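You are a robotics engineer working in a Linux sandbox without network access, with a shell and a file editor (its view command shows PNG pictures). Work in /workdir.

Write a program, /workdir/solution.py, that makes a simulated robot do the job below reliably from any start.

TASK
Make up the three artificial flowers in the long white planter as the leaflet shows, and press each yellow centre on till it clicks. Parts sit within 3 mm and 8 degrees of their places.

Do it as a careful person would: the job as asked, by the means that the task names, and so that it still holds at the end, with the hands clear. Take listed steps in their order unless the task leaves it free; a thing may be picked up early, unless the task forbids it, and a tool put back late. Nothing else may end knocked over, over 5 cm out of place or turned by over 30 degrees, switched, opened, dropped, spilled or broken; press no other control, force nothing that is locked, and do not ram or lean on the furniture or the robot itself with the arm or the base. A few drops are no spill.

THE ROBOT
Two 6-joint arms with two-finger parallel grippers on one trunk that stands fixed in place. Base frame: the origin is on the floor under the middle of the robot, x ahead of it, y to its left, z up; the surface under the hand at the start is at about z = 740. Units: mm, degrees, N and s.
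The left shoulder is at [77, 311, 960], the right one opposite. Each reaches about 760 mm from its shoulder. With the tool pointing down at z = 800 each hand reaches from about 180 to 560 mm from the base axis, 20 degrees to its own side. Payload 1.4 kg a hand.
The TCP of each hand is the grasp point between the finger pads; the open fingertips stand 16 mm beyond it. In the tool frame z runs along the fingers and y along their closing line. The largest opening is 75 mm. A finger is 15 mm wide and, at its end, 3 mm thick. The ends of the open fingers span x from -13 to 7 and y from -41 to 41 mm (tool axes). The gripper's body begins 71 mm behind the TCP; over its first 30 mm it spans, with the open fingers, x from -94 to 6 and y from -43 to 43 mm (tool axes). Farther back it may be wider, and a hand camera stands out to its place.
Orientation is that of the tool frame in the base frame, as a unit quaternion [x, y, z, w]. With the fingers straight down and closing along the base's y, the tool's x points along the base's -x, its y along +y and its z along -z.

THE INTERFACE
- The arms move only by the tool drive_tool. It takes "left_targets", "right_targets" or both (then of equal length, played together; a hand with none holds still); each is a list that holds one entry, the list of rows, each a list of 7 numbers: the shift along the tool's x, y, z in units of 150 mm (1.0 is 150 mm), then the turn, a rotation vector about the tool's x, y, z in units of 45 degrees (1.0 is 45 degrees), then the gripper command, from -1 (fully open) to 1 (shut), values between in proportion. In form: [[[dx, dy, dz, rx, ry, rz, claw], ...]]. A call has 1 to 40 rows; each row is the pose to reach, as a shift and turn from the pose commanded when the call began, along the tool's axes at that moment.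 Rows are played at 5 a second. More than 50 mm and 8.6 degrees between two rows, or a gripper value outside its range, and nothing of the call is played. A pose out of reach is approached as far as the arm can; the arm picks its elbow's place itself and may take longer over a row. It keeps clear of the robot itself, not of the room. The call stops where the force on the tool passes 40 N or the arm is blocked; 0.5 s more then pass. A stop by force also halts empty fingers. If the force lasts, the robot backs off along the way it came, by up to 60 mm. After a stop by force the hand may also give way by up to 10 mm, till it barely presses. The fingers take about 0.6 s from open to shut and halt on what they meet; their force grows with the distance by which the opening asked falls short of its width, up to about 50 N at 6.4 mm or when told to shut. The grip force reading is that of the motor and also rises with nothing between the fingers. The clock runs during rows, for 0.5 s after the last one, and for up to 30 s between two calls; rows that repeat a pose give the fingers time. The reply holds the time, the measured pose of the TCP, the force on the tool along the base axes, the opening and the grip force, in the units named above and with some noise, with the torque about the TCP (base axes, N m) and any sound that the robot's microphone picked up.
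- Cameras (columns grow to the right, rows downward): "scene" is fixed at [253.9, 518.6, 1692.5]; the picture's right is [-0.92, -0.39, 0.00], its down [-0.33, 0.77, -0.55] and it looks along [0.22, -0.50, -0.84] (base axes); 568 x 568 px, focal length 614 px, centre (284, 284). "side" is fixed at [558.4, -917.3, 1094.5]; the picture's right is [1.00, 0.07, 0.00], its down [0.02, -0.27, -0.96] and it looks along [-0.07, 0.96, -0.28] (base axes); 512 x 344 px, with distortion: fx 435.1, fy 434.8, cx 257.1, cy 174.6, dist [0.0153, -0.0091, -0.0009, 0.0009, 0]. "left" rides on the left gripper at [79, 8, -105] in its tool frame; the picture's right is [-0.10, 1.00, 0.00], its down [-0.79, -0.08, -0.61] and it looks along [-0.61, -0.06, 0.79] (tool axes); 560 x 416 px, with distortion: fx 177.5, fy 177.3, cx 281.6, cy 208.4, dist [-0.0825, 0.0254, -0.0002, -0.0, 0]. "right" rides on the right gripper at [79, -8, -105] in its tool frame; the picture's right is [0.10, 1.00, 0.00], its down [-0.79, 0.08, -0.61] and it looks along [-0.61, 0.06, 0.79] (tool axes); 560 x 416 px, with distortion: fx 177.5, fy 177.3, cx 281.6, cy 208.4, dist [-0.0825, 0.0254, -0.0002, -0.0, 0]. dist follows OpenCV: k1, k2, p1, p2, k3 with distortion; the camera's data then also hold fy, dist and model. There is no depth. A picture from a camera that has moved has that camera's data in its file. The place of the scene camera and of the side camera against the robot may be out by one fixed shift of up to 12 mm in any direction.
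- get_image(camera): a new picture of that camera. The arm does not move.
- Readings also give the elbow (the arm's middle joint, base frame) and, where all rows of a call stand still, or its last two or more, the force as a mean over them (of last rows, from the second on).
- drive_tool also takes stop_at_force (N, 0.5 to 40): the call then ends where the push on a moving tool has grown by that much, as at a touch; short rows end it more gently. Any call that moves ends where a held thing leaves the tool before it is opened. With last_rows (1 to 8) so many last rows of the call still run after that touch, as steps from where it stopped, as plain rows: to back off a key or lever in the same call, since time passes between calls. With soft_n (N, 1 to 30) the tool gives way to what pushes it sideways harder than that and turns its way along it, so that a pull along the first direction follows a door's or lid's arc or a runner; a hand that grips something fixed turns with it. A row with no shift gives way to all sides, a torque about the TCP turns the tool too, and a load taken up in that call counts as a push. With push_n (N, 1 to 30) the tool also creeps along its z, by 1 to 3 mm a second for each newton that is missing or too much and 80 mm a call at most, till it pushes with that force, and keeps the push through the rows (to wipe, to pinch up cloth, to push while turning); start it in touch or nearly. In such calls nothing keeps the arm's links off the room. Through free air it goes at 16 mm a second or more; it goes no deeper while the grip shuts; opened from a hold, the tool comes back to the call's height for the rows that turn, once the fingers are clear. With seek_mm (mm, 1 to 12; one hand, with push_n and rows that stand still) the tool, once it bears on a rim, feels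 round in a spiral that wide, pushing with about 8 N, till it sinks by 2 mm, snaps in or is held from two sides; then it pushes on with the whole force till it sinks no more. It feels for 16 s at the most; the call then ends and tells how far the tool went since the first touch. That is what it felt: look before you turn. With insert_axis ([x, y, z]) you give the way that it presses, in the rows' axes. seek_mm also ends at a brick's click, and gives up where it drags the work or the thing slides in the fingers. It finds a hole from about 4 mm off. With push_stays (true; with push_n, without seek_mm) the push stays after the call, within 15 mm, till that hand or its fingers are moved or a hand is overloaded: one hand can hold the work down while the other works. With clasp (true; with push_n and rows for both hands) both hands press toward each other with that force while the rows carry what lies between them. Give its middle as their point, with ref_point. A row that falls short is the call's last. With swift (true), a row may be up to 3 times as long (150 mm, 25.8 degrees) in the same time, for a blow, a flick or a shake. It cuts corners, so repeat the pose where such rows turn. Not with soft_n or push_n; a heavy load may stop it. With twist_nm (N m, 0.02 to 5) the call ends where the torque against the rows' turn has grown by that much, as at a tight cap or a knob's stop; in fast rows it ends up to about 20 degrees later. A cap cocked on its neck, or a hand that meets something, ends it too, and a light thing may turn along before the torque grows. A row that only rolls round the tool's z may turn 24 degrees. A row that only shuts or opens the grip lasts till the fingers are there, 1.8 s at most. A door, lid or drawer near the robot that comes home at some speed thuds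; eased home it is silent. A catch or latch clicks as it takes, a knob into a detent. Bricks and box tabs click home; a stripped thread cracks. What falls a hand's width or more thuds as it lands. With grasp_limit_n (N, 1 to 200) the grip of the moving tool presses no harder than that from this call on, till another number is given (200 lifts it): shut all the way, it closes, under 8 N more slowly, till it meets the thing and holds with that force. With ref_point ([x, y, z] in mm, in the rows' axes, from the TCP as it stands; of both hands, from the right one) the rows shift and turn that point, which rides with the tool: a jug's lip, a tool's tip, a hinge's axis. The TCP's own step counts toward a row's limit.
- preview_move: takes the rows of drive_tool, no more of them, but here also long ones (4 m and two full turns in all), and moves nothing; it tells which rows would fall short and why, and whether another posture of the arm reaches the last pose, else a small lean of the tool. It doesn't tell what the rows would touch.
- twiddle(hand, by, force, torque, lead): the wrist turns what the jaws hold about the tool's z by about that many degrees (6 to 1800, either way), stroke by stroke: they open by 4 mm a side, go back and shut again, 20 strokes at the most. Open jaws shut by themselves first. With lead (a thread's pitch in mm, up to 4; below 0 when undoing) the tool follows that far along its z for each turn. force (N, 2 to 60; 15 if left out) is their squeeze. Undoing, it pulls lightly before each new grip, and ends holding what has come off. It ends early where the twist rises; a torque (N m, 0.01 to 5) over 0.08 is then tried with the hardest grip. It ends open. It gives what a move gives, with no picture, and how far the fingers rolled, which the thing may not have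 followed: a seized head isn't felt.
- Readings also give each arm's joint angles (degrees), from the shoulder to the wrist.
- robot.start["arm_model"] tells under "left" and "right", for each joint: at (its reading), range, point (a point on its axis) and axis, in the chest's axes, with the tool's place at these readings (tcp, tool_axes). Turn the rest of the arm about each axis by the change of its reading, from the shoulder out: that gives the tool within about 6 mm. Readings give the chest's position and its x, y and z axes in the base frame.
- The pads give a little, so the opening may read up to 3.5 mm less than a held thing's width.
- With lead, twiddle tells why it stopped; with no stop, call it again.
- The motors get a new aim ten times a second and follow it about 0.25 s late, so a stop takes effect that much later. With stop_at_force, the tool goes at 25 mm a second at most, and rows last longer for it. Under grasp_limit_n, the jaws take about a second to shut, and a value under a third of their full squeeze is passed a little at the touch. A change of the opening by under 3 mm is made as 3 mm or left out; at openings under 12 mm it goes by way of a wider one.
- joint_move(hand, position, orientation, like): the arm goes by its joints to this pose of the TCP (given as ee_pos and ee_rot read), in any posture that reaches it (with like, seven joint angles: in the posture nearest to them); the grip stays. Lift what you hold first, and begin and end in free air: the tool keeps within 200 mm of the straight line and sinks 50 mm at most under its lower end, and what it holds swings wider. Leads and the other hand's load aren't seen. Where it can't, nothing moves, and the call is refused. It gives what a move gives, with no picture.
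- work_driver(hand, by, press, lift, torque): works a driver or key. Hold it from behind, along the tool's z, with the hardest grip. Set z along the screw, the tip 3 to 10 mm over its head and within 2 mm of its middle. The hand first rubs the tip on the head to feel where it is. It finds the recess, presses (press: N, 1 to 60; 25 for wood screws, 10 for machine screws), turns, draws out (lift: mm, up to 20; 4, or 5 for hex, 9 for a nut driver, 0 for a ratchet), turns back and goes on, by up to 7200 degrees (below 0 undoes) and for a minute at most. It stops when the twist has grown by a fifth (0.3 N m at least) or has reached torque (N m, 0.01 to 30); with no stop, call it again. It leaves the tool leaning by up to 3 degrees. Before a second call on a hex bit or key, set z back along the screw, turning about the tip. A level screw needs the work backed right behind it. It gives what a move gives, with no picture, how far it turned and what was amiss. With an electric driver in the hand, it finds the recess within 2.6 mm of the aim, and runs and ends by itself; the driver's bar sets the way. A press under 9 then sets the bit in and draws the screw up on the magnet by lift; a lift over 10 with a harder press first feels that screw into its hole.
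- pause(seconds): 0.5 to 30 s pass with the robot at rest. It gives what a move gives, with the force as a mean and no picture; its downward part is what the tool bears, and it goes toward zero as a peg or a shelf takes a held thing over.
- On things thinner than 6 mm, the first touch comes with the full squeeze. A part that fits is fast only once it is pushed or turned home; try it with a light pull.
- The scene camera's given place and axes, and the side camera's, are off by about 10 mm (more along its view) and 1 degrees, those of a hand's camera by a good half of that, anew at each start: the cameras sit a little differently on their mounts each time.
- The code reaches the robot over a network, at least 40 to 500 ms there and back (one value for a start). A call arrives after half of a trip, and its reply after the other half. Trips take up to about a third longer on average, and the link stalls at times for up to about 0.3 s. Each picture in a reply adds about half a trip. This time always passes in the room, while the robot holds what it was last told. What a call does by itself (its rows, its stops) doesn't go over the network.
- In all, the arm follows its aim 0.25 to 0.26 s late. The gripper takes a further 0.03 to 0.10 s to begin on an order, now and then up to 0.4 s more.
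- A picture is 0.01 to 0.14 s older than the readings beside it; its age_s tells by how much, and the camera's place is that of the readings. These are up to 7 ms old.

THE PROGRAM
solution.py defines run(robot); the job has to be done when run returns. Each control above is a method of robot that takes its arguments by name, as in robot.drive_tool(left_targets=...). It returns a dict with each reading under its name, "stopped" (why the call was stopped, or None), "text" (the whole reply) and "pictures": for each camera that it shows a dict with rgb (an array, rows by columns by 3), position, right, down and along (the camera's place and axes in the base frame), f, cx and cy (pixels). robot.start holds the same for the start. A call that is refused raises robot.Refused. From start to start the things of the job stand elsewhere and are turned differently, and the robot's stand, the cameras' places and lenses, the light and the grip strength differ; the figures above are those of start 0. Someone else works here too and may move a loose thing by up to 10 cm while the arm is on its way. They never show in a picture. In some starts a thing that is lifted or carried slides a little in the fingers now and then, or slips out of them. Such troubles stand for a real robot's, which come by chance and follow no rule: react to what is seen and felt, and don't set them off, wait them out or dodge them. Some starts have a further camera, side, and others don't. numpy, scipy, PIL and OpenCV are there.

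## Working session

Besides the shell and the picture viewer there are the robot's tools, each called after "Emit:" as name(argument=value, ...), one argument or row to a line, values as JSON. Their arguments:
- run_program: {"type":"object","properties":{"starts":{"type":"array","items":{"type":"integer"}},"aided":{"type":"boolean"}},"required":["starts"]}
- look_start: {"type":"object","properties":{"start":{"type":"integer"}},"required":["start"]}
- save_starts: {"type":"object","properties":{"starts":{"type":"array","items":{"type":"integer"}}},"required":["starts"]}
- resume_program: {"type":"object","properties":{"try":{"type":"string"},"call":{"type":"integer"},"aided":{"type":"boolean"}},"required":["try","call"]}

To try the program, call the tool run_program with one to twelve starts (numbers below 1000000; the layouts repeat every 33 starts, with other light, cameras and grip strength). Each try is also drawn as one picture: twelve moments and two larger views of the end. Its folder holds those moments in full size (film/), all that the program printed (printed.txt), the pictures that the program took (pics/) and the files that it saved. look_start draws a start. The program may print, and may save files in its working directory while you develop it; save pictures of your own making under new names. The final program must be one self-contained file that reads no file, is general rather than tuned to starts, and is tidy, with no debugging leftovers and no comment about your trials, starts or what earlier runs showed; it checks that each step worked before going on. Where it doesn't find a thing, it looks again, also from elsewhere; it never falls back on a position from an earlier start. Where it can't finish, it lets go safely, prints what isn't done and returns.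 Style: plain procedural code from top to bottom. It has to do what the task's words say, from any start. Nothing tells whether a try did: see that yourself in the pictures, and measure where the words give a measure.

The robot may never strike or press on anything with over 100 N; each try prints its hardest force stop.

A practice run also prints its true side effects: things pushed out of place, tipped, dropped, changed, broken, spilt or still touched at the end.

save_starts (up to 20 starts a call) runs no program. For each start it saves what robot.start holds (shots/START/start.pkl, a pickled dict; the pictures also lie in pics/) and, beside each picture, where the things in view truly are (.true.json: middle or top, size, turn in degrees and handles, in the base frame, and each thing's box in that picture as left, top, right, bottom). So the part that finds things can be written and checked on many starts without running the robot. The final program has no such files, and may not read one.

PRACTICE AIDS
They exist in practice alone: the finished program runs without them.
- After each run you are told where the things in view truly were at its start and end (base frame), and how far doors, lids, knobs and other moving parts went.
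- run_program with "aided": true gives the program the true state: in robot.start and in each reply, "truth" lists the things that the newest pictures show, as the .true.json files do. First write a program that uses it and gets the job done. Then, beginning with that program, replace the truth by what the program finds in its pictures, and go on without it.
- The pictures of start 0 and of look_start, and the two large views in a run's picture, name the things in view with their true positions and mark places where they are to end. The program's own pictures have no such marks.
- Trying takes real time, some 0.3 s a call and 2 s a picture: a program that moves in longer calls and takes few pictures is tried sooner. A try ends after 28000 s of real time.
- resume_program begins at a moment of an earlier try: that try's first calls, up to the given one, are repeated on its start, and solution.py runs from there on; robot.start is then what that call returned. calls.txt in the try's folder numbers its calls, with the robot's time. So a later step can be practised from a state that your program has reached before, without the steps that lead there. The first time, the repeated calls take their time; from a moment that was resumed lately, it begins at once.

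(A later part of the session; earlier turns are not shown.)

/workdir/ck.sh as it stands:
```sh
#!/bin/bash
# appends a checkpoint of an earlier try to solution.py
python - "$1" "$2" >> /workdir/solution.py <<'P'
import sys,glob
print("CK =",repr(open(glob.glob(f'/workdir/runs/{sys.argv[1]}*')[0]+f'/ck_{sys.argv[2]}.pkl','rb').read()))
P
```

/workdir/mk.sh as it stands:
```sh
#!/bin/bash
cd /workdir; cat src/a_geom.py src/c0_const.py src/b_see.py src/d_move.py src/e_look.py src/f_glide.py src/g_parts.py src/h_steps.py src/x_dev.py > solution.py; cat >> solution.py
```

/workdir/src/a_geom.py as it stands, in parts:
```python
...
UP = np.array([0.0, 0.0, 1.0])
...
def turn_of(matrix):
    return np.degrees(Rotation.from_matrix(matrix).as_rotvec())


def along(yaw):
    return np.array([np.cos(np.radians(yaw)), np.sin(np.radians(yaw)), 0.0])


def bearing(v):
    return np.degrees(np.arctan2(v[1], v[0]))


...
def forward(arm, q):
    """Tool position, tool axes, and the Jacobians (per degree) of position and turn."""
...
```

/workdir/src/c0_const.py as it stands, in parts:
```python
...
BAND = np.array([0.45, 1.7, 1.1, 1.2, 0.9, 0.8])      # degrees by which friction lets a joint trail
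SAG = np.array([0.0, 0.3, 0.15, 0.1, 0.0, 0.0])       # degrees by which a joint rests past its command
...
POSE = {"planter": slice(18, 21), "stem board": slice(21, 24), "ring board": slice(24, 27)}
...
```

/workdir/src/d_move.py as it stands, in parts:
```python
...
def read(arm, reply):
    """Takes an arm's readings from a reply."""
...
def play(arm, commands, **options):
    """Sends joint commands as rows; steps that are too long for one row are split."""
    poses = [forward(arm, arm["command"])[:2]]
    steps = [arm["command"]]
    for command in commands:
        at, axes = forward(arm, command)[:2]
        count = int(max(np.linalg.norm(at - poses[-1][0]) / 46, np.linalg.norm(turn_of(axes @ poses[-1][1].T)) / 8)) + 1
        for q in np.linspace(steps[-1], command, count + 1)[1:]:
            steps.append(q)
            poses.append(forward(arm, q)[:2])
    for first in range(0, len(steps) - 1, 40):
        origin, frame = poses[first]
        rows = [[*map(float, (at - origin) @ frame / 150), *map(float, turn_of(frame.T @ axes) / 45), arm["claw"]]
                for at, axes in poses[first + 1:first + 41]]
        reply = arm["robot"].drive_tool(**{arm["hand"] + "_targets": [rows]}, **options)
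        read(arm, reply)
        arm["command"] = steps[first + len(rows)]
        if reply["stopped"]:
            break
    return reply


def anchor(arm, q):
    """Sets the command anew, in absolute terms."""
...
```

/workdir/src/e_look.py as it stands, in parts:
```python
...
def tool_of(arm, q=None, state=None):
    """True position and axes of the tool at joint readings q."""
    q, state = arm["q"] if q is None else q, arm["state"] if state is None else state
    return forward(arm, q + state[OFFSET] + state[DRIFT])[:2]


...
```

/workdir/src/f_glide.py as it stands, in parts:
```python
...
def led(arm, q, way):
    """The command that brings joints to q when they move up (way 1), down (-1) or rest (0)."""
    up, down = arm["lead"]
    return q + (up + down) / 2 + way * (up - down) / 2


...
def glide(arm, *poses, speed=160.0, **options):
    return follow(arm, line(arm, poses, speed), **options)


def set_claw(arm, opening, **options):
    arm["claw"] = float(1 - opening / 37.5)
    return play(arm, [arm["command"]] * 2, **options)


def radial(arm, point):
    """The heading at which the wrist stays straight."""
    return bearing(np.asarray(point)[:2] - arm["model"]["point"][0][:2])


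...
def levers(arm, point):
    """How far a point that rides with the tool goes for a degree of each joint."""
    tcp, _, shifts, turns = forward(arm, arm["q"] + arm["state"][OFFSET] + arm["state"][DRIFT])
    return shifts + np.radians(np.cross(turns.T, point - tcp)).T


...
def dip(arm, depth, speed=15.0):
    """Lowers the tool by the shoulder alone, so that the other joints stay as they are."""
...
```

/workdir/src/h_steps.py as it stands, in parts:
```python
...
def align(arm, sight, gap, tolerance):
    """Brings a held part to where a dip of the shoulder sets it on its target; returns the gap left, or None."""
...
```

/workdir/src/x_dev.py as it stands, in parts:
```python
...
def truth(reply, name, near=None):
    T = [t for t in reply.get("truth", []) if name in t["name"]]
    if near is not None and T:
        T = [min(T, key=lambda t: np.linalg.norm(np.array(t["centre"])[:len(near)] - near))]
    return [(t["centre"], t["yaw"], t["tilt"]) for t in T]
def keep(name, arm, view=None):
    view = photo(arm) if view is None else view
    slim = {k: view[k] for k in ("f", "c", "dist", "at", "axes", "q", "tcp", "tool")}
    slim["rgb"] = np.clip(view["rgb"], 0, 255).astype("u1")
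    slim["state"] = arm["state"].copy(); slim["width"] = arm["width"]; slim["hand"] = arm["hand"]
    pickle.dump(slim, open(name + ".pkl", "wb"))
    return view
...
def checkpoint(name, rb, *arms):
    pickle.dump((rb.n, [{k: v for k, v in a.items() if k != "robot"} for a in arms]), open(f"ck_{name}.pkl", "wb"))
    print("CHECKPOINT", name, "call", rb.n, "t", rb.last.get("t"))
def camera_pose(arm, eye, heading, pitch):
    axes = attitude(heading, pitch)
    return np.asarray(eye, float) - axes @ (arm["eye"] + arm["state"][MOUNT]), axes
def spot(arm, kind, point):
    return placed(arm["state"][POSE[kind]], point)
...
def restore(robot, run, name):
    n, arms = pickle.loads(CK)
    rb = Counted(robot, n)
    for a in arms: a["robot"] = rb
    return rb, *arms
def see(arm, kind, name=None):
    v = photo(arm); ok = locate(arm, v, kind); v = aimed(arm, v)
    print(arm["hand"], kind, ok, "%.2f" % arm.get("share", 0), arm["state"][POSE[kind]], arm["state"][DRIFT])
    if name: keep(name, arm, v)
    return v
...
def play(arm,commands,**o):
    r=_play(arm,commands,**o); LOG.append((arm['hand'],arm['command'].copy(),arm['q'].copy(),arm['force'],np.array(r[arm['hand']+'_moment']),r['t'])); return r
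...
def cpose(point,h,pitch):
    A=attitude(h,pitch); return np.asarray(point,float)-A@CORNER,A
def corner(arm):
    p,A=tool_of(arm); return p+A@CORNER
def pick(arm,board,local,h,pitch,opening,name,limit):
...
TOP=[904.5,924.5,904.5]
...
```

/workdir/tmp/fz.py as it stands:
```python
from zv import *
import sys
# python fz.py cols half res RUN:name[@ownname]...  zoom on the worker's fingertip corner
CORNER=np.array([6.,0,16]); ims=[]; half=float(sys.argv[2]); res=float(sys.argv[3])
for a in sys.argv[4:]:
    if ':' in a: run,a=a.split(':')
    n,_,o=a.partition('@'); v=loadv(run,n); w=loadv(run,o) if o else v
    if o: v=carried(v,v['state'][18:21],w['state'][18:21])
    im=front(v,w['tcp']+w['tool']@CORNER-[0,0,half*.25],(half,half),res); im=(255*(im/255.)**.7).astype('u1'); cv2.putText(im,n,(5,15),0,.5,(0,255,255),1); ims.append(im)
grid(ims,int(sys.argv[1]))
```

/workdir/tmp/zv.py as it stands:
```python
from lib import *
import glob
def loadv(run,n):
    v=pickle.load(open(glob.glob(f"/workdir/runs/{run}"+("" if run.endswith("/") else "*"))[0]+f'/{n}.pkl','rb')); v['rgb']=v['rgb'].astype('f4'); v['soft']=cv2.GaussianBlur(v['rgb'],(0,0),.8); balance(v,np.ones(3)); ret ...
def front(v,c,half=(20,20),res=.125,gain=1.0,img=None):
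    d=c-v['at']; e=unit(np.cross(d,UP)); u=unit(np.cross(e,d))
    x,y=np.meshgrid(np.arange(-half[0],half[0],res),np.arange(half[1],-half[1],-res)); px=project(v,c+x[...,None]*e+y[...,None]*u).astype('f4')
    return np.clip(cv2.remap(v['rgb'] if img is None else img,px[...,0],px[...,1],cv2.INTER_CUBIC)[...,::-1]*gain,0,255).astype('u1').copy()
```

Emit:
run_program(
  starts=[0,5,9],
  aided=true,
)

```text
start 0: the program ran to its end; ended at 36 s after 17 calls; force stops 0; side effects: none; picture: runs/022_start0/film.png
truly, at the start (base frame, mm): flower planter middle [531.0, -54.0, 770.0], turned -84.0 degrees; flower stem middle [647.0, 336.0, 819.0], turned 60.0 degrees; leaf collar middle [587.0, 371.0, 772.0], turned -30.0 degrees; large petal ring middle [570.0, -323.0, 756.0], turned 93.0 degrees; small petal ring middle [489.0, -398.0, 757.0], turned 93.0 degrees; flower stem middle [612.0, 275.0, 819.0], turned 60.0 degrees; leaf collar middle [551.0, 310.0, 772.0], turned -30.0 degrees; large petal ring middle [574.0, -393.0, 756.0], turned 93.0 degrees; small petal ring middle [482.0, -258.0, 757.0], turned 93.0 degrees; flower stem middle [576.0, 215.0, 819.0], turned 60.0 degrees; leaf collar middle [516.0, 250.0, 772.0], turned -30.0 degrees; large petal ring middle [567.0, -253.0, 756.0], turned 93.0 degrees; small petal ring middle [485.0, -328.0, 757.0], turned 93.0 degrees; flower centre middle [528.0, 405.0, 770.0], turned 60.0 degrees; flower centre middle [493.0, 345.0, 770.0], turned 60.0 degrees; flower centre middle [457.0, 285.0, 770.0], turned 60.0 degrees
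truly, at the end (base frame, mm): flower planter middle [531.0, -54.0, 770.0], turned -84.0 degrees; flower stem middle [647.0, 336.0, 819.0], turned 60.0 degrees; leaf collar middle [587.0, 371.0, 772.0], turned -30.0 degrees; large petal ring middle [570.0, -323.0, 756.0], turned 93.0 degrees; small petal ring middle [489.0, -398.0, 757.0], turned 93.0 degrees; flower stem middle [612.0, 275.0, 819.0], turned 60.0 degrees; leaf collar middle [551.0, 310.0, 772.0], turned -30.0 degrees; large petal ring middle [574.0, -393.0, 756.0], turned 93.0 degrees; small petal ring middle [482.0, -258.0, 757.0], turned 93.0 degrees; flower stem middle [576.0, 215.0, 819.0], turned 60.0 degrees; leaf collar middle [516.0, 250.0, 772.0], turned -30.0 degrees; large petal ring middle [567.0, -253.0, 756.0], turned 93.0 degrees; small petal ring middle [485.0, -328.0, 757.0], turned 93.0 degrees; flower centre middle [528.0, 405.0, 770.0], turned 60.0 degrees; flower centre middle [493.0, 345.0, 770.0], turned 60.0 degrees; flower centre middle [457.0, 285.0, 770.0], turned 60.0 degrees

start 5: the program ran to its end; ended at 37 s after 17 calls; force stops 0; side effects: none; picture: runs/022_start5/film.png
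truly, at the start (base frame, mm): flower planter middle [537.0, -59.0, 770.0], turned -81.0 degrees; flower stem middle [624.0, 357.0, 819.0], turned 97.0 degrees; leaf collar middle [555.0, 348.0, 772.0], turned 7.0 degrees; large petal ring middle [585.0, -309.0, 756.0], turned 90.0 degrees; small petal ring middle [500.0, -380.0, 757.0], turned 90.0 degrees; flower stem middle [633.0, 288.0, 819.0], turned 97.0 degrees; leaf collar middle [564.0, 278.0, 772.0], turned 7.0 degrees; large petal ring middle [585.0, -379.0, 756.0], turned 90.0 degrees; small petal ring middle [500.0, -240.0, 757.0], turned 90.0 degrees; flower stem middle [642.0, 218.0, 819.0], turned 97.0 degrees; leaf collar middle [573.0, 209.0, 772.0], turned 7.0 degrees; large petal ring middle [585.0, -239.0, 756.0], turned 90.0 degrees; small petal ring middle [500.0, -310.0, 757.0], turned 90.0 degrees; flower centre middle [487.0, 339.0, 770.0], turned 97.0 degrees; flower centre middle [496.0, 270.0, 770.0], turned 97.0 degrees; flower centre middle [505.0, 200.0, 770.0], turned 97.0 degrees
truly, at the end (base frame, mm): flower planter middle [537.0, -59.0, 770.0], turned -81.0 degrees; flower stem middle [624.0, 357.0, 819.0], turned 97.0 degrees; leaf collar middle [555.0, 348.0, 772.0], turned 7.0 degrees; large petal ring middle [585.0, -309.0, 756.0], turned 90.0 degrees; small petal ring middle [500.0, -380.0, 757.0], turned 90.0 degrees; flower stem middle [633.0, 288.0, 819.0], turned 97.0 degrees; leaf collar middle [564.0, 278.0, 772.0], turned 7.0 degrees; large petal ring middle [585.0, -379.0, 756.0], turned 90.0 degrees; small petal ring middle [500.0, -240.0, 757.0], turned 90.0 degrees; flower stem middle [642.0, 218.0, 819.0], turned 97.0 degrees; leaf collar middle [573.0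, 209.0, 772.0], turned 7.0 degrees; large petal ring middle [585.0, -239.0, 756.0], turned 90.0 degrees; small petal ring middle [500.0, -310.0, 757.0], turned 90.0 degrees; flower centre middle [487.0, 339.0, 770.0], turned 97.0 degrees; flower centre middle [496.0, 270.0, 770.0], turned 97.0 degrees; flower centre middle [505.0, 200.0, 770.0], turned 97.0 degrees

start 9: the program ran to its end; ended at 37 s after 17 calls; force stops 0; side effects: none; picture: runs/022_start9/film.png
truly, at the start (base frame, mm): flower planter middle [520.0, -57.0, 770.0], turned -92.0 degrees; flower stem middle [623.0, 348.0, 819.0], turned 79.0 degrees; leaf collar middle [554.0, 361.0, 772.0], turned -11.0 degrees; large petal ring middle [576.0, -317.0, 756.0], turned 93.0 degrees; small petal ring middle [494.0, -391.0, 757.0], turned 93.0 degrees; flower stem middle [610.0, 279.0, 819.0], turned 79.0 degrees; leaf collar middle [541.0, 292.0, 772.0], turned -11.0 degrees; large petal ring middle [579.0, -387.0, 756.0], turned 93.0 degrees; small petal ring middle [488.0, -251.0, 757.0], turned 93.0 degrees; flower stem middle [597.0, 211.0, 819.0], turned 79.0 degrees; leaf collar middle [528.0, 223.0, 772.0], turned -11.0 degrees; large petal ring middle [573.0, -247.0, 756.0], turned 93.0 degrees; small petal ring middle [491.0, -321.0, 757.0], turned 93.0 degrees; flower centre middle [488.0, 374.0, 770.0], turned 79.0 degrees; flower centre middle [475.0, 305.0, 770.0], turned 79.0 degrees; flower centre middle [461.0, 236.0, 770.0], turned 79.0 degrees
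truly, at the end (base frame, mm): flower planter middle [520.0, -57.0, 770.0], turned -92.0 degrees; flower stem middle [623.0, 348.0, 819.0], turned 79.0 degrees; leaf collar middle [554.0, 361.0, 772.0], turned -11.0 degrees; large petal ring middle [576.0, -317.0, 756.0], turned 93.0 degrees; small petal ring middle [494.0, -391.0, 757.0], turned 93.0 degrees; flower stem middle [610.0, 279.0, 819.0], turned 79.0 degrees; leaf collar middle [541.0, 292.0, 772.0], turned -11.0 degrees; large petal ring middle [579.0, -387.0, 756.0], turned 93.0 degrees; small petal ring middle [488.0, -251.0, 757.0], turned 93.0 degrees; flower stem middle [597.0, 211.0, 819.0], turned 79.0 degrees; leaf collar middle [528.0, 223.0, 772.0], turned -11.0 degrees; large petal ring middle [573.0, -247.0, 756.0], turned 93.0 degrees; small petal ring middle [491.0, -321.0, 757.0], turned 93.0 degrees; flower centre middle [488.0, 374.0, 770.0], turned 79.0 degrees; flower centre middle [475.0, 305.0, 770.0], turned 79.0 degrees; flower centre middle [461.0, 236.0, 770.0], turned 79.0 degrees
```

```bash
cd /workdir && cat runs/022*/out.txt | cut -c1-420
```

```text
[425.27  88.16 733.61]
[0, 0, 6] F [0.1 0.7 4.8] [0.02, -0.03, -0.05] moved [-1.04 -0.53 -0.31] e [-0.07  1.74  1.02  1.99  0.15  0.1 ] tau [-0.22 -1.85 -1.08 -0.64  0.1  -0.09] K [-169.72   60.88   60.68   18.3   -37.85   50.33] None
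[0, 0, 12] F [ 0.1 -0.4  9.5] [0.03, 0.03, -0.02] moved [-2.14 -0.22 -1.21] e [-0.05  3.36  1.9   4.42 -0.05 -0.03] tau [ 0.14 -3.76 -2.4  -1.35 -0.05 -0.01] K [155.86  64.06  72.37  17.5  -54.08 -17.82] None
[0, 0, 18] F [-2.8  2.1 17.2] [-0.02, -0.04, -0.03] moved [-3.38 -0.61 -2.33] e [-0.19  4.85  2.42  7.88 -0.16 -0.02] tau [-0.13 -6.05 -2.71 -1.81  0.06 -0.04] K [ -40.53   71.52   64.09   13.13   21.69 -108.89] None
[0, 0, 24] F [-3.1  2.8 20.1] [-0.08, -0.12, -0.04] moved [-4.91  0.06 -4.41] e [ 0.    6.06  2.45 12.54  0.05  0.14] tau [-0.31 -7.1  -3.14 -2.33  0.12 -0.06] K [7080.3    67.17   73.43   10.64 -125.29   25.43] None
[0, 0, 30] F [-4.7  3.3 25.9] [-0.16, -0.21, 0.02] moved [ -9.18   3.16 -10.71] e [ 0.08  6.85  2.93 16.19 -0.02  0.01] tau [-0.21 -8.95 -3.61 -3.14  0.09  0.01] K [141.92  74.89  70.56  11.09 296.22 -61.22] None
[0, 0, 20] F [-1.1  1.2 15.4] [-0.04, -0.1, 0.0] moved [-4.1   0.88 -5.05] e [ 0.07  5.17  2.19 12.04 -0.1  -0.13] tau [-0.2  -5.76 -2.95 -2.33  0.1  -0.04] K [162.74  63.9   77.43  11.09  57.05 -16.11] None
[5, 5, 20] F [ 7.9  1.8 24.5] [1.7, 3.28, -0.19] moved [-7.02 -1.06 -4.82] e [ 1.75  6.05  3.41  9.39 -2.6   0.75] tau [-2.09 -7.08 -4.36 -1.39  0.65 -0.2 ] K [68.43 67.1  73.2   8.45 14.3  15.  ] None
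[-5, -5, 20] F [ 3.2 -5.3 22.9] [1.63, 3.25, 0.12] moved [-1.78  7.31 -5.  ] e [-0.76  5.24  2.81  7.45  2.39 -1.87] tau [ 1.12 -6.42 -3.84 -1.1  -0.51  0.33] K [84.57 70.27 78.43  8.47 12.28 10.05] None
[5, -5, 20] F [10.9 -5.4 27.1] [2.06, 4.17, -0.19] moved [-5.74  9.02 -8.49] e [-0.53  6.51  5.03 11.19  0.91 -0.63] tau [-0.07 -8.43 -6.54 -1.97 -0.2   0.05] K [-7.88 74.27 74.51 10.09 12.41  4.76] None
[-5, 5, 20] F [ 0.7  2.2 21.6] [1.52, 2.93, -0.15] moved [-0.32  2.8  -1.51] e [ 0.31  4.82  1.53  5.75 -0.55  0.04] tau [-0.78 -5.05 -1.46 -0.24  0.17 -0.07] K [143.91  60.04  54.45   2.36  17.5   99.6 ] None
[0, 0, 10] F [ 0.9 -1.7 13.4] [1.17, 2.14, 0.04] moved [ 0.91  4.23 -1.  ] e [ 0.23  2.95  1.75  3.98 -0.04 -0.05] tau [ 0.39 -3.15 -1.33 -0.1  -0.16  0.1 ] K [ -94.54   61.2    43.6     1.4  -257.34  122.21] None
[0, 0, 3] F [ 1.5 -0.6  2.7] [0.37, 0.53, 0.05] moved [ 2.04  3.59 -0.08] e [0.05 0.91 0.67 1.18 0.13 0.01] tau [-0.14 -0.76 -0.66 -0.09  0.11 -0.03] K [158.96  47.42  55.91   4.58 -50.61 151.02] None
[425.9   89.66 732.72]
[0, 0, 6] F [0.2 0.1 5.3] [0.07, 0.0, 0.04] moved [-0.52  1.04 -0.62] e [ 0.07  1.71  0.97  2.04 -0.04  0.08] tau [-0.12 -2.08 -1.31 -0.73  0.11 -0.03] K [101.86  69.55  77.89  20.6  162.55  17.81] None
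[0, 0, 12] F [-2.   0.3 12.4] [0.0, -0.05, 0.05] moved [-0.9   1.37 -1.55] e [0.03 3.17 1.58 5.43 0.06 0.19] tau [ 0.25 -4.52 -2.24 -1.43 -0.06  0.05] K [-561.87   81.67   81.33   15.12   60.78  -13.91] None
[0, 0, 18] F [-3.2  2.2 17.5] [-0.04, -0.07, -0.04] moved [-1.76  1.51 -2.87] e [-0.1   4.56  1.8   9.59 -0.14  0.13] tau [-0.09 -6.11 -2.6  -1.9   0.04 -0.05] K [-50.72  76.8   82.86  11.34  17.15  21.79] None
[0, 0, 24] F [-4.4  3.3 21.3] [-0.13, -0.13, -0.02] moved [-3.1   2.11 -4.8 ] e [-0.15  5.85  2.33 13.35 -0.32  0.12] tau [-0.26 -7.3  -2.8  -2.41  0.1  -0.02] K [-99.15  71.55  69.02  10.33  17.8    8.6 ] None
[0, 0, 30] F [-2.8  2.1 23.3] [-0.15, -0.25, -0.04] moved [-6.6   4.47 -9.24] e [ 0.08  6.89  2.9  16.88  0.01  0.16] tau [-0.13 -8.5  -3.98 -3.36  0.07 -0.05] K [  97.85   70.75   78.75   11.4  -286.71   18.83] None
[0, 0, 20] F [ 3.  -1.6 21.3] [1.27, 2.18, -0.02] moved [-4.7   2.69 -5.63] e [-0.11  5.68  2.8   9.53 -0.19 -0.21] tau [-0.02 -6.48 -3.71 -1.58  0.03 -0.06] K [-12.75  65.33  75.91   9.5    8.31 -16.  ] None
[5, 5, 20] F [ 7.3  0.7 25.3] [1.98, 3.01, 0.01] moved [-7.04 -1.1  -5.5 ] e [ 1.21  5.92  3.77  9.1  -3.14  1.83] tau [-1.77 -7.49 -4.59 -1.62  0.86 -0.39] K [84.   72.46 69.77 10.2  15.7  12.16] None
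[-5, -5, 20] F [ 1.4 -6.1 22.9] [1.86, 3.04, 0.45] moved [-2.    5.56 -4.87] e [-1.44  5.37  2.93  7.24  1.46 -0.9 ] tau [ 1.44 -6.27 -3.42 -0.98 -0.28  0.25] K [57.22 66.82 66.9   7.77 11.17 15.91] None
[5, -5, 20] F [ 9.4 -5.6 25.8] [2.21, 3.78, 0.14] moved [-5.08  7.41 -7.43] e [-0.57  6.6   5.01 11.36  0.64 -0.05] tau [-0.03 -7.96 -6.   -1.82  0.14 -0.11] K [  -3.43   69.07   68.51    9.2   -13.01 -125.34] None
[-5, 5, 20] F [ 0.8  0.2 20.3] [1.46, 2.46, 0.16] moved [-1.32  0.08 -1.94] e [ 0.16  4.82  1.76  5.05 -0.69  0.01] tau [-0.4  -5.21 -2.03 -0.64  0.29 -0.04] K [141.12  61.92  66.31   7.22  23.9  455.46] None
[0, 0, 10] F [ 0.9 -0.3 11.8] [1.12, 1.85, 0.08] moved [-0.77  0.11 -1.62] e [-0.04  2.84  1.71  4.2  -0.28  0.01] tau [-0.16 -2.66 -0.93  0.02  0.15 -0.06] K [-229.36   53.68   31.16   -0.29   29.62  385.65] None
[0, 0, 3] F [ 0.2 -0.1  1. ] [0.32, 0.48, 0.09] moved [ 0.18 -0.23 -0.68] e [ 0.04  0.9   0.54  1.4  -0.05 -0.18] tau [-0.1   0.14  0.25  0.37  0.1   0.01] K [134.33  -8.65 -26.52 -15.1  112.07   2.55] None
[421.43  91.5  726.78]
[0, 0, 6] F [ 1.5 -1.   3.9] [0.05, 0.05, -0.02] moved [-1.05  0.09 -0.44] e [-0.16  1.76  1.12  1.53 -0.2   0.12] tau [ 0.07 -1.84 -1.64 -0.83 -0.02 -0.02] K [23.97 59.85 83.87 30.92 -4.83 10.8 ] None
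[0, 0, 12] F [ 0.2  0.6 11.2] [-0.06, -0.03, -0.04] moved [-1.64  0.59 -1.  ] e [-0.08  3.28  1.59  4.91 -0.21  0.19] tau [-0.21 -4.38 -2.65 -1.56  0.07 -0.04] K [-152.68   76.46   95.39   18.26   18.09   10.7 ] None
[0, 0, 18] F [-2.8  3.  17.5] [-0.13, -0.11, -0.07] moved [-1.84  1.54 -1.94] e [0.1  4.64 1.87 8.9  0.02 0.34] tau [-0.42 -6.08 -2.54 -1.85  0.14 -0.07] K [ 238.17   75.04   78.12   11.92 -333.43   11.57] None
[0, 0, 24] F [-3.8  3.6 21.8] [-0.22, -0.26, -0.08] moved [-2.55  2.7  -4.17] e [ 0.03  5.68  2.14 13.34 -0.24  0.01] tau [-0.42 -7.62 -3.09 -2.58  0.15 -0.07] K [956.75  76.84  83.01  11.09  34.58 326.11] None
[0, 0, 30] F [-1.9  2.1 28.6] [0.92, 1.62, -0.05] moved [ -6.64   6.28 -10.3 ] e [ 0.09  6.76  2.98 15.74 -0.17  0.31] tau [-0.3  -8.4  -3.14 -1.98  0.15 -0.11] K [183.72  71.2   60.32   7.22  51.14  19.91] None
[0, 0, 20] F [ 0.5 -1.  27.9] [1.79, 3.06, 0.05] moved [-3.09  3.64 -4.81] e [ 0.06  6.05  3.08  8.32  0.14 -0.19] tau [ 0.2  -7.39 -3.04 -1.   -0.02 -0.  ] K [-178.98   69.94   56.7     6.92    7.49   -1.06] None
[5, 5, 20] F [ 7.2 -0.3 27.6] [2.32, 3.43, -0.11] moved [-6.92 -1.1  -4.62] e [ 1.09  6.07  3.67  8.47 -2.77  2.03] tau [-1.26 -7.86 -4.7  -1.38  0.66 -0.46] K [66.29 74.18 73.42  9.31 13.73 12.99] None
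[-5, -5, 20] F [ 1.  -5.9 23.7] [2.16, 3.47, 0.44] moved [-2.07  4.04 -4.48] e [-1.22  5.12  2.96  7.01  2.21 -1.47] tau [ 1.44 -5.89 -2.83 -0.36 -0.3   0.29] K [67.42 65.95 54.78  2.95  7.84 11.46] None
[5, -5, 20] F [ 7.5 -6.4 27.9] [2.45, 3.92, 0.19] moved [-5.95  7.06 -8.5 ] e [-0.45  6.49  5.07 10.67  0.78  0.05] tau [ 0.56 -8.19 -5.62 -1.53 -0.01 -0.02] K [71.57 72.26 63.54  8.22  0.96 24.3 ] None
[-5, 5, 20] F [-0.5  0.8 22.3] [1.83, 2.99, 0.13] moved [-1.68 -1.04 -1.85] e [ 0.08  4.74  1.41  5.2  -0.58 -0.12] tau [-0.31 -4.95 -1.15  0.09  0.24 -0.03] K [228.24  59.84  46.8   -0.96  23.82 -14.96] None
[0, 0, 10] F [ 2.7 -1.1 13.7] [1.42, 2.35, 0.05] moved [-1.28 -1.27 -1.45] e [ 0.06  2.89  1.74  3.79  0.06 -0.09] tau [-0.22 -3.2  -1.58  0.02  0.14 -0.04] K [ 224.6    63.47   52.01   -0.26 -132.54  -25.62] None
[0, 0, 3] F [ 0.1 -0.3  3.4] [0.47, 0.77, 0.05] moved [-0.63 -2.31 -1.01] e [-0.1   0.76  0.57  1.44 -0.14 -0.28] tau [ 0.04 -0.47  0.03  0.31  0.02  0.02] K [ 20.37  35.8   -3.08 -12.32   6.98   4.05] None
```

```bash
cd /workdir && ./mk.sh <<'E'
def run(robot):
    import sys; sys.stdout=open('out.txt','w',buffering=1); np.set_printoptions(precision=2)
    rb,L,R=restore(robot,0,0)
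    L['lead']=np.array([BAND-SAG,-BAND-SAG])
    glide(R,cpose([420,-300,960],0,45))
    K=np.radians([80,80,80,10,10,10])
    for k in (0,1):
        L['tag']=f'Y{k}'; hp=L['state'][POSE['stem board']][2]
        c=pick(L,'stem board',[-78,70*(k-1),770],hp,55,30,'centre',200)
        h=radial(L,spot(L,'planter',[70*(1-k),0,0])); W,H,name,pitch,below,half=L,R,'centre',55,8,8.5
        local=[70*(1-k),0,TOP[k]]; p=spot(W,'planter',local)
        glide(W,cpose(np.r_[c[:2],900],hp,pitch),cpose(p-60*along(h)+[0,0,60],h,pitch)); see(W,'planter'); p=spot(W,'planter',local)
        yaw=H['state'][POSE['planter']][2]; t=spot(H,'planter',local); H['claw']=.9
        glide(H,camera_pose(H,t-190*along(yaw+142)+[0,0,45],yaw+115,70))
        glide(W,cpose(p+[0,0,below+30],h,pitch),cpose(p+[0,0,below+17],h,pitch),speed=70)
        def sight():
            keep(f'w{k}',H); keep(f'a{k}',W); q=corner(W)
            P=truth(rb.last,name,q)[0]; S=truth(rb.last,'stem',np.r_[q[:2],840])[0]; print('   ',P,S,q,end=' ')
            top=np.array(S[0])+[0,0,75.5]
            if k==1: top[:2]=truth(rb.last,'small',np.r_[q[:2],917])[0][0][:2]
            d=top-np.array(P[0])+[0,0,half]; q=q-[0,0,below]
            return q,UP,q+d
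        gap=align(W,sight,9,.85); print('gap',gap)
        dip(W,(gap or 9)+10); keep(f'seat{k}',H); q=corner(W); print(truth(rb.last,name,q)); checkpoint(f'y{k}',rb,L,R)
        for F in (2,4,6,8,10,12,15,18,21,24):
            d=-levers(W,corner(W))[2]*np.degrees(1)/1000*F/K
            goal=led(W,W['q'],0)+d
            r=play(W,list(np.linspace(W['command'],goal,3)[1:])+[goal]*2); keep(f'F{k}_{F}',H)
            print(F,d,'F',W['force'],'moved',corner(W)-q,truth(rb.last,name,q),truth(rb.last,'stem',np.r_[q[:2],840]),truth(rb.last,'planter'),r['stopped'])
            ex=[l for l in r['text'].split('\n') if not l.startswith(('left','right','chest','t:'))]
            if ex or F==2: print('     ',ex, {k:v for k,v in r.items() if not k.startswith(('left','right','chest','text','truth'))})
            if 'click' in r['text'].lower(): break
        play(W,list(np.linspace(W['command'],led(W,W['q'],0),4)[1:])); print(corner(W)-q,truth(rb.last,name,q))
        set_claw(W,30); q=corner(W); glide(W,cpose(q+[0,0,15]-20*along(h),h,pitch),cpose(q+[0,0,50]-70*along(h),h,pitch),speed=90)
        keep(f'x{k}',W); keep(f'y{k}',H); print('end',truth(rb.last,name,q),truth(rb.last,'stem',np.r_[q[:2],840]),truth(rb.last,'planter'))
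E
./ck.sh 019_start31 r
```

```text
(no output)
```

Emit:
resume_program(
  try="019_start31",
  call=509,
  aided=true,
)

```text
start 31: the program crashed; ended at 685 s after 66 calls; force stops 0; side effects: none; picture: runs/023_start31/film.png
truly, at the start (base frame, mm): flower planter middle [555.0, -40.0, 770.0], turned -110.0 degrees; flower stem middle [620.0, 396.0, 819.0], turned 97.0 degrees; leaf collar middle [551.0, 387.0, 772.0], turned 7.0 degrees; large petal ring middle [562.0, -325.0, 756.0], turned 96.0 degrees; small petal ring middle [485.0, -404.0, 757.0], turned 96.0 degrees; flower stem middle [629.0, 326.0, 819.0], turned 97.0 degrees; leaf collar middle [559.0, 318.0, 772.0], turned 7.0 degrees; large petal ring middle [569.0, -394.0, 756.0], turned 96.0 degrees; small petal ring middle [470.0, -265.0, 757.0], turned 96.0 degrees; flower stem middle [637.0, 257.0, 819.0], turned 97.0 degrees; leaf collar middle [568.0, 248.0, 772.0], turned 7.0 degrees; large petal ring middle [554.0, -255.0, 756.0], turned 96.0 degrees; small petal ring middle [477.0, -335.0, 757.0], turned 96.0 degrees; flower centre middle [483.0, 379.0, 770.0], turned 97.0 degrees; flower centre middle [492.0, 310.0, 770.0], turned 97.0 degrees; flower centre middle [500.0, 240.0, 770.0], turned 97.0 degrees
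truly, at the end (base frame, mm): flower planter middle [555.0, -40.0, 770.0], turned -110.0 degrees; flower stem middle [578.0, 25.0, 829.0], turned 60.0 degrees; leaf collar middle [579.0, 25.0, 839.0], turned -20.0 degrees; large petal ring middle [529.0, -104.0, 887.0], turned 116.0 degrees; small petal ring middle [566.0, 18.0, 900.0], turned 118.0 degrees; flower stem middle [552.0, -42.0, 850.0], turned 67.0 degrees; leaf collar middle [552.0, -42.0, 859.0], turned -32.0 degrees; large petal ring middle [549.0, -43.0, 907.0], turned 145.0 degrees; small petal ring middle [549.0, -43.0, 917.0], turned 118.0 degrees; flower stem middle [530.0, -105.0, 829.0], turned 63.0 degrees; leaf collar middle [530.0, -105.0, 839.0], turned -19.0 degrees; large petal ring middle [577.0, 25.0, 888.0], turned 123.0 degrees; small petal ring middle [530.0, -105.0, 897.0], turned 116.0 degrees; flower centre middle [483.0, 379.0, 770.0], turned 97.0 degrees; flower centre middle [620.0, -160.0, 748.0], turned 68.0 degrees; stem board middle [569.0, 319.0, 755.0], turned -83.0 degrees
Traceback (most recent call last):
  File "solution.py", line 846, in run
    gap=align(W,sight,9,.85); print('gap',gap)
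  File "solution.py", line 668, in align
    seen = sight()
  File "solution.py", line 841, in sight
    P=truth(rb.last,name,q)[0]; S=truth(rb.last,'stem',np.r_[q[:2],840])[0]; print('   ',P,S,q,end=' ')
      ~~~~~~~~~~~~~~~~~~~~~^^^
IndexError: list index out of range
```

```bash
cd /workdir && cat runs/023*/out.txt | cut -c1-320
```

```text
left stem board True 0.89 [591.81 318.59   6.95] [-0.04  0.1   0.11 -0.11  0.04  0.02]
at [-0.54 -0.79 -1.71]
  before [([500.0, 240.0, 770.0], 97.0, 0)]
  lifted 10.5 [([502.0, 239.0, 799.0], 98.0, 1)] [ 1.53  0.21 29.01]
left planter True 0.84 [ 580.33  -49.42 -110.65] [-0.08 -0.03 -0.02 -0.01  0.07 -0.14]
    ([535.0, -107.0, 930.0], 52.0, 0) ([530.0, -105.0, 829.0], 63.0, 0) [ 557.28 -113.61  933.88] miss [-4.29  1.41] h 17.0 lean [0. 0.]
    ([530.0, -104.0, 925.0], 52.0, 2) ([530.0, -105.0, 829.0], 63.0, 0) [ 551.81 -111.19  928.77] miss [ 0.58 -1.48] h 12.0 lean [0. 0.]
    ([530.0, -105.0, 926.0], 52.0, 2) ([530.0, -105.0, 829.0], 63.0, 0) [ 552.79 -111.92  929.15] miss [ 0.62 -0.52] h 13.0 lean [0. 0.]
gap 13.0
[([529.0, -105.0, 907.0], 52.0, 3)]
CHECKPOINT y0 call 534 t None
2 [ 0.    0.89  0.61  1.97  0.01 -0.  ] F [ 4.1 -3.   1.7] moved [-0.2   0.32 -0.07] [([529.0, -105.0, 907.0], 52.0, 3)] [([530.0, -105.0, 829.0], 63.0, 1)] [([555.0, -40.0, 770.0], -110.0, 0)] None
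      [] {'stopped': None, 't': 642.7, 'pictures': {}}
4 [ 0.    1.78  1.21  3.92  0.02 -0.01] F [ 1.6 -1.5  3.3] moved [-0.59  1.04 -1.13] [([529.0, -105.0, 907.0], 52.0, 3)] [([530.0, -105.0, 829.0], 63.0, 1)] [([555.0, -40.0, 770.0], -110.0, 0)] None
6 [ 0.    2.66  1.81  5.86  0.03 -0.01] F [ 1.5 -0.7  5.4] moved [-0.98  1.66 -2.  ] [([529.0, -104.0, 907.0], 52.0, 3)] [([529.0, -105.0, 829.0], 63.0, 1)] [([555.0, -40.0, 770.0], -110.0, 0)] None
8 [ 0.    3.55  2.41  7.79  0.04 -0.01] F [-0.4  0.   6.8] moved [-1.61  1.95 -2.98] [([529.0, -104.0, 907.0], 52.0, 3)] [([529.0, -105.0, 829.0], 63.0, 1)] [([555.0, -40.0, 770.0], -110.0, 0)] None
10 [ 0.    4.43  3.01  9.69  0.06 -0.01] F [ 5.  -3.9 10.7] moved [-1.67  3.31 -4.17] [([528.0, -104.0, 906.0], 52.0, 4)] [([529.0, -105.0, 829.0], 63.0, 1)] [([555.0, -40.0, 770.0], -110.0, 0)] None
12 [ 0.    5.31  3.6  11.58  0.05 -0.01] F [0.6 0.1 1.4] moved [ 0.41  0.74 -0.47] [([529.0, -105.0, 907.0], 52.0, 3)] [([530.0, -105.0, 829.0], 63.0, 1)] [([555.0, -40.0, 770.0], -110.0, 0)] stopped in row 4 (left hand): the arm was blocked; the commanded pose is now the measured one
      ['stops so far: 1', 'stopped in row 4 (left hand): the arm was blocked; the commanded pose is now the measured one'] {'stopped': 'stopped in row 4 (left hand): the arm was blocked; the commanded pose is now the measured one', 't': 651.2, 'stops so far': 1, 'stopped in row 4 (left hand)': 'the arm was blocked; the
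15 [ 0.    6.67  4.53 14.7   0.1  -0.03] F [-8.8  7.2  0. ] moved [-1.03  2.08 -1.14] [([528.0, -103.0, 907.0], 52.0, 4)] [([529.0, -105.0, 829.0], 63.0, 2)] [([555.0, -40.0, 770.0], -110.0, 0)] None
      ['stops so far: 1'] {'stopped': None, 't': 652.8, 'stops so far': 1, 'pictures': {}}
18 [ 0.    7.98  5.41 17.4   0.12 -0.03] F [-7.3  6.5  3.1] moved [-1.61  2.36 -2.52] [([528.0, -104.0, 907.0], 52.0, 5)] [([529.0, -105.0, 829.0], 63.0, 2)] [([555.0, -40.0, 770.0], -110.0, 0)] None
      ['stops so far: 1'] {'stopped': None, 't': 654.4, 'stops so far': 1, 'pictures': {}}
21 [ 0.    9.3   6.27 19.9   0.12 -0.03] F [-7.6  6.8  6.2] moved [-0.94  2.6  -4.06] [([529.0, -104.0, 907.0], 52.0, 6)] [([529.0, -105.0, 829.0], 63.0, 1)] [([555.0, -40.0, 770.0], -110.0, 0)] None
      ['stops so far: 1'] {'stopped': None, 't': 656.0, 'stops so far': 1, 'pictures': {}}
24 [ 0.   10.64  7.09 22.09  0.14 -0.03] F [-0.5 -0.3  0.5] moved [ 3.56 -1.36 -1.06] [([532.0, -107.0, 907.0], 52.0, 7)] [([531.0, -106.0, 829.0], 63.0, 1)] [([555.0, -40.0, 770.0], -110.0, 0)] stopped in row 4 (left hand): the arm was blocked; the commanded pose is now the measured one
      ['stops so far: 2', 'stopped in row 4 (left hand): the arm was blocked; the commanded pose is now the measured one'] {'stopped': 'stopped in row 4 (left hand): the arm was blocked; the commanded pose is now the measured one', 't': 658.1, 'stops so far': 2, 'stopped in row 4 (left hand)': 'the arm was blocked; the
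[ 19.52 -15.33 218.36] [([550.0, -123.0, 1121.0], 51.0, 29)]
MISS 10.450877181373015 [ 550.15 -107.44 1162.22]
MISS 24.0174347150439 [ 550.15 -107.44 1162.22]
MISS 37.727817087808035 [ 550.15 -107.44 1162.22]
MISS 51.4797129826144 [ 550.15 -107.44 1162.22]
MISS 48.706856105502666 [ 511.69  -75.5  1197.22]
MISS 46.09777119822594 [ 511.69  -75.5  1197.22]
MISS 43.804154608328474 [ 511.69  -75.5  1197.22]
MISS 42.67973925707447 [ 511.69  -75.5  1197.22]
MISS 42.051107705843144 [ 511.69  -75.5  1197.22]
MISS 41.831472878540936 [ 511.69  -75.5  1197.22]
end [] [([530.0, -105.0, 829.0], 63.0, 0)] [([555.0, -40.0, 770.0], -110.0, 0)]
left stem board True 0.99 [589.28 318.61   6.79] [-0.01  0.03  0.06  0.15 -0.01  0.08]
at [  68.93 -146.25  157.23]
  before []
  lifted 0.0 [] [0.17 0.1  0.88]
left planter False 0.99 [ 579.68  -49.25 -110.54] [-0.01  0.03  0.06  0.15 -0.01  0.08]
```

```bash
cd /workdir && python - <<'E'
s=open('src/d_move.py').read()
s=s.replace('''    steps = [arm["command"]]
    for command in commands:
        at, axes = forward(arm, command)[:2]
        count = int(max(np.linalg.norm(at - poses[-1][0]) / 46, np.linalg.norm(turn_of(axes @ poses[-1][1].T)) / 8)) + 1
''','''    steps, stride = [arm["command"]], 3 if options.get("swift") else 1
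    for command in commands:
        at, axes = forward(arm, command)[:2]
        length = max(np.linalg.norm(at - poses[-1][0]) / 46, np.linalg.norm(turn_of(axes @ poses[-1][1].T)) / 8)
        count = int(length / stride) + 1
''')
open('src/d_move.py','w').write(s)
E
./mk.sh <<'E'
def run(robot):
    import sys; sys.stdout=open('out.txt','w',buffering=1); np.set_printoptions(precision=2)
    rb,L,R=restore(robot,0,0); W,H=L,R; name='centre'; q=corner(W)
    K=np.radians([80,80,80,10,10,10])
    def cmd(F): return led(W,W['q'],0)-levers(W,corner(W))[2]*np.degrees(1)/1000*F/K
    for F in (12,14,16,18,20,23,26,30):
        play(W,[cmd(4),cmd(8)]+[cmd(8)]*2)
        r=play(W,[cmd(F),cmd(F),cmd(6),cmd(6)],swift=True); keep(f'F{F}',H)
        print(F,'F',W['force'],'moved',corner(W)-q,truth(rb.last,name,q),truth(rb.last,'stem',np.r_[q[:2],840]),truth(rb.last,'planter'),r['stopped'])
        ex=[l for l in r['text'].split('\n') if not l.startswith(('left','right','chest','t:'))]
        if ex: print('     ',ex, [k for k,v in r.items() if not k.startswith(('left','right','chest','text','truth'))])
        if r['stopped']: anchor(W,led(W,W['q'],0))
        if 'click' in r['text'].lower(): break
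    play(W,[cmd(3),cmd(0)]); play(W,[cmd(0)]); print(corner(W)-q); keep('e',H); print(truth(rb.last,name,q))
    h=bearing(tool_of(W)[1][:,2]); pitch=55
    set_claw(W,30); q=corner(W); glide(W,cpose(q+[0,0,15]-20*along(h),h,pitch),cpose(q+[0,0,50]-70*along(h),h,pitch),speed=90)
    keep(f'x',W); keep(f'y',H); print('end',truth(rb.last,name,q),truth(rb.last,'stem',np.r_[q[:2],840]),truth(rb.last,'planter'))
E
./ck.sh 023_start31 y0
```

```text
(no output)
```

Emit:
resume_program(
  try="023_start31",
  call=534,
  aided=true,
)

```text
start 31: the program ran to its end; ended at 674 s after 32 calls; force stops 0; side effects: none; picture: runs/024_start31/film.png
truly, at the start (base frame, mm): flower planter middle [555.0, -40.0, 770.0], turned -110.0 degrees; flower stem middle [620.0, 396.0, 819.0], turned 97.0 degrees; leaf collar middle [551.0, 387.0, 772.0], turned 7.0 degrees; large petal ring middle [562.0, -325.0, 756.0], turned 96.0 degrees; small petal ring middle [485.0, -404.0, 757.0], turned 96.0 degrees; flower stem middle [629.0, 326.0, 819.0], turned 97.0 degrees; leaf collar middle [559.0, 318.0, 772.0], turned 7.0 degrees; large petal ring middle [569.0, -394.0, 756.0], turned 96.0 degrees; small petal ring middle [470.0, -265.0, 757.0], turned 96.0 degrees; flower stem middle [637.0, 257.0, 819.0], turned 97.0 degrees; leaf collar middle [568.0, 248.0, 772.0], turned 7.0 degrees; large petal ring middle [554.0, -255.0, 756.0], turned 96.0 degrees; small petal ring middle [477.0, -335.0, 757.0], turned 96.0 degrees; flower centre middle [483.0, 379.0, 770.0], turned 97.0 degrees; flower centre middle [492.0, 310.0, 770.0], turned 97.0 degrees; flower centre middle [500.0, 240.0, 770.0], turned 97.0 degrees
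truly, at the end (base frame, mm): flower planter middle [554.0, -40.0, 770.0], turned -110.0 degrees; flower stem middle [578.0, 25.0, 830.0], turned 59.0 degrees; leaf collar middle [579.0, 25.0, 839.0], turned -20.0 degrees; large petal ring middle [529.0, -105.0, 887.0], turned 129.0 degrees; small petal ring middle [566.0, 18.0, 900.0], turned 118.0 degrees; flower stem middle [552.0, -42.0, 850.0], turned 67.0 degrees; leaf collar middle [552.0, -42.0, 859.0], turned -32.0 degrees; large petal ring middle [548.0, -43.0, 907.0], turned 144.0 degrees; small petal ring middle [548.0, -43.0, 917.0], turned 117.0 degrees; flower stem middle [530.0, -106.0, 829.0], turned 69.0 degrees; leaf collar middle [530.0, -106.0, 839.0], turned -15.0 degrees; large petal ring middle [577.0, 25.0, 888.0], turned 123.0 degrees; small petal ring middle [529.0, -106.0, 897.0], turned 129.0 degrees; flower centre middle [483.0, 379.0, 770.0], turned 97.0 degrees; flower centre middle [492.0, 310.0, 770.0], turned 97.0 degrees; flower centre middle [530.0, -106.0, 906.0], turned 57.0 degrees
```

```bash
cd /workdir && cat runs/024*/out.txt | cut -c1-320
```

```text
12 F [-0.6  0.5  5.4] moved [-1.3   1.84 -2.32] [([529.0, -104.0, 907.0], 52.0, 4)] [([529.0, -105.0, 829.0], 63.0, 1)] [([555.0, -40.0, 770.0], -110.0, 0)] None
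14 F [-1.2  0.7  5.7] moved [-0.79  1.97 -2.35] [([529.0, -104.0, 907.0], 52.0, 3)] [([530.0, -105.0, 829.0], 63.0, 1)] [([555.0, -40.0, 770.0], -110.0, 0)] None
16 F [ 0.1 -1.3  5.7] moved [-1.37  2.15 -3.3 ] [([528.0, -104.0, 906.0], 52.0, 3)] [([529.0, -105.0, 829.0], 63.0, 1)] [([555.0, -40.0, 770.0], -110.0, 0)] None
      ['heard: snap'] ['stopped', 't', 'heard', 'pictures']
18 F [-0.3 -1.2  5.7] moved [-1.6   1.83 -3.63] [([529.0, -104.0, 906.0], 52.0, 3)] [([529.0, -105.0, 829.0], 63.0, 1)] [([555.0, -40.0, 770.0], -110.0, 0)] None
20 F [-0.9  0.8  5.1] moved [-1.6   1.24 -3.55] [([529.0, -104.0, 906.0], 52.0, 3)] [([529.0, -105.0, 829.0], 63.0, 1)] [([555.0, -40.0, 770.0], -110.0, 0)] None
23 F [ 2.3 -2.9  6. ] moved [-1.8   1.54 -3.24] [([529.0, -104.0, 906.0], 52.0, 3)] [([529.0, -105.0, 829.0], 63.0, 1)] [([555.0, -40.0, 770.0], -110.0, 0)] None
26 F [-2.   2.4  4.7] moved [-1.72  1.22 -3.53] [([529.0, -104.0, 906.0], 52.0, 3)] [([529.0, -105.0, 829.0], 63.0, 1)] [([555.0, -40.0, 770.0], -110.0, 0)] None
30 F [-0.1  0.2  2. ] moved [-2.1   1.64 -3.05] [([528.0, -103.0, 906.0], 52.0, 3)] [([529.0, -105.0, 829.0], 64.0, 2)] [([554.0, -40.0, 770.0], -110.0, 0)] stopped in row 4 (left hand): the arm was blocked; the commanded pose is now the measured one
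      ['stops so far: 1', 'stopped in row 4 (left hand): the arm was blocked; the commanded pose is now the measured one'] ['stopped', 't', 'stops so far', 'stopped in row 4 (left hand)', 'pictures']
[-1.21  0.71 -0.82]
[([528.0, -104.0, 906.0], 52.0, 3)]
end [([530.0, -106.0, 906.0], 57.0, 0)] [([530.0, -106.0, 829.0], 69.0, 0)] [([554.0, -40.0, 770.0], -110.0, 0)]
```

```bash
cd /workdir/tmp && python fz.py 6 40 .28 020_start1/:L_w0@L_a L_w1@L_a L_w2@L_a S_w0@S_a S_w1@S_a S_w2@S_a 020_start3:L_w0@L_a L_w1@L_a L_w2@L_a S_w0@S_a S_w1@S_a S_w2@S_a 020_start8:L_w0@L_a L_w1@L_a L_w2@L_a S_w0@S_a S_w1@S_a S_w2@S_a 020_start28:L_w0@L_a L_w1@L_a L_w2@L_a S_w0@S_a S_w1@S_a S_w2@S_a
```

```text
(no output)
```

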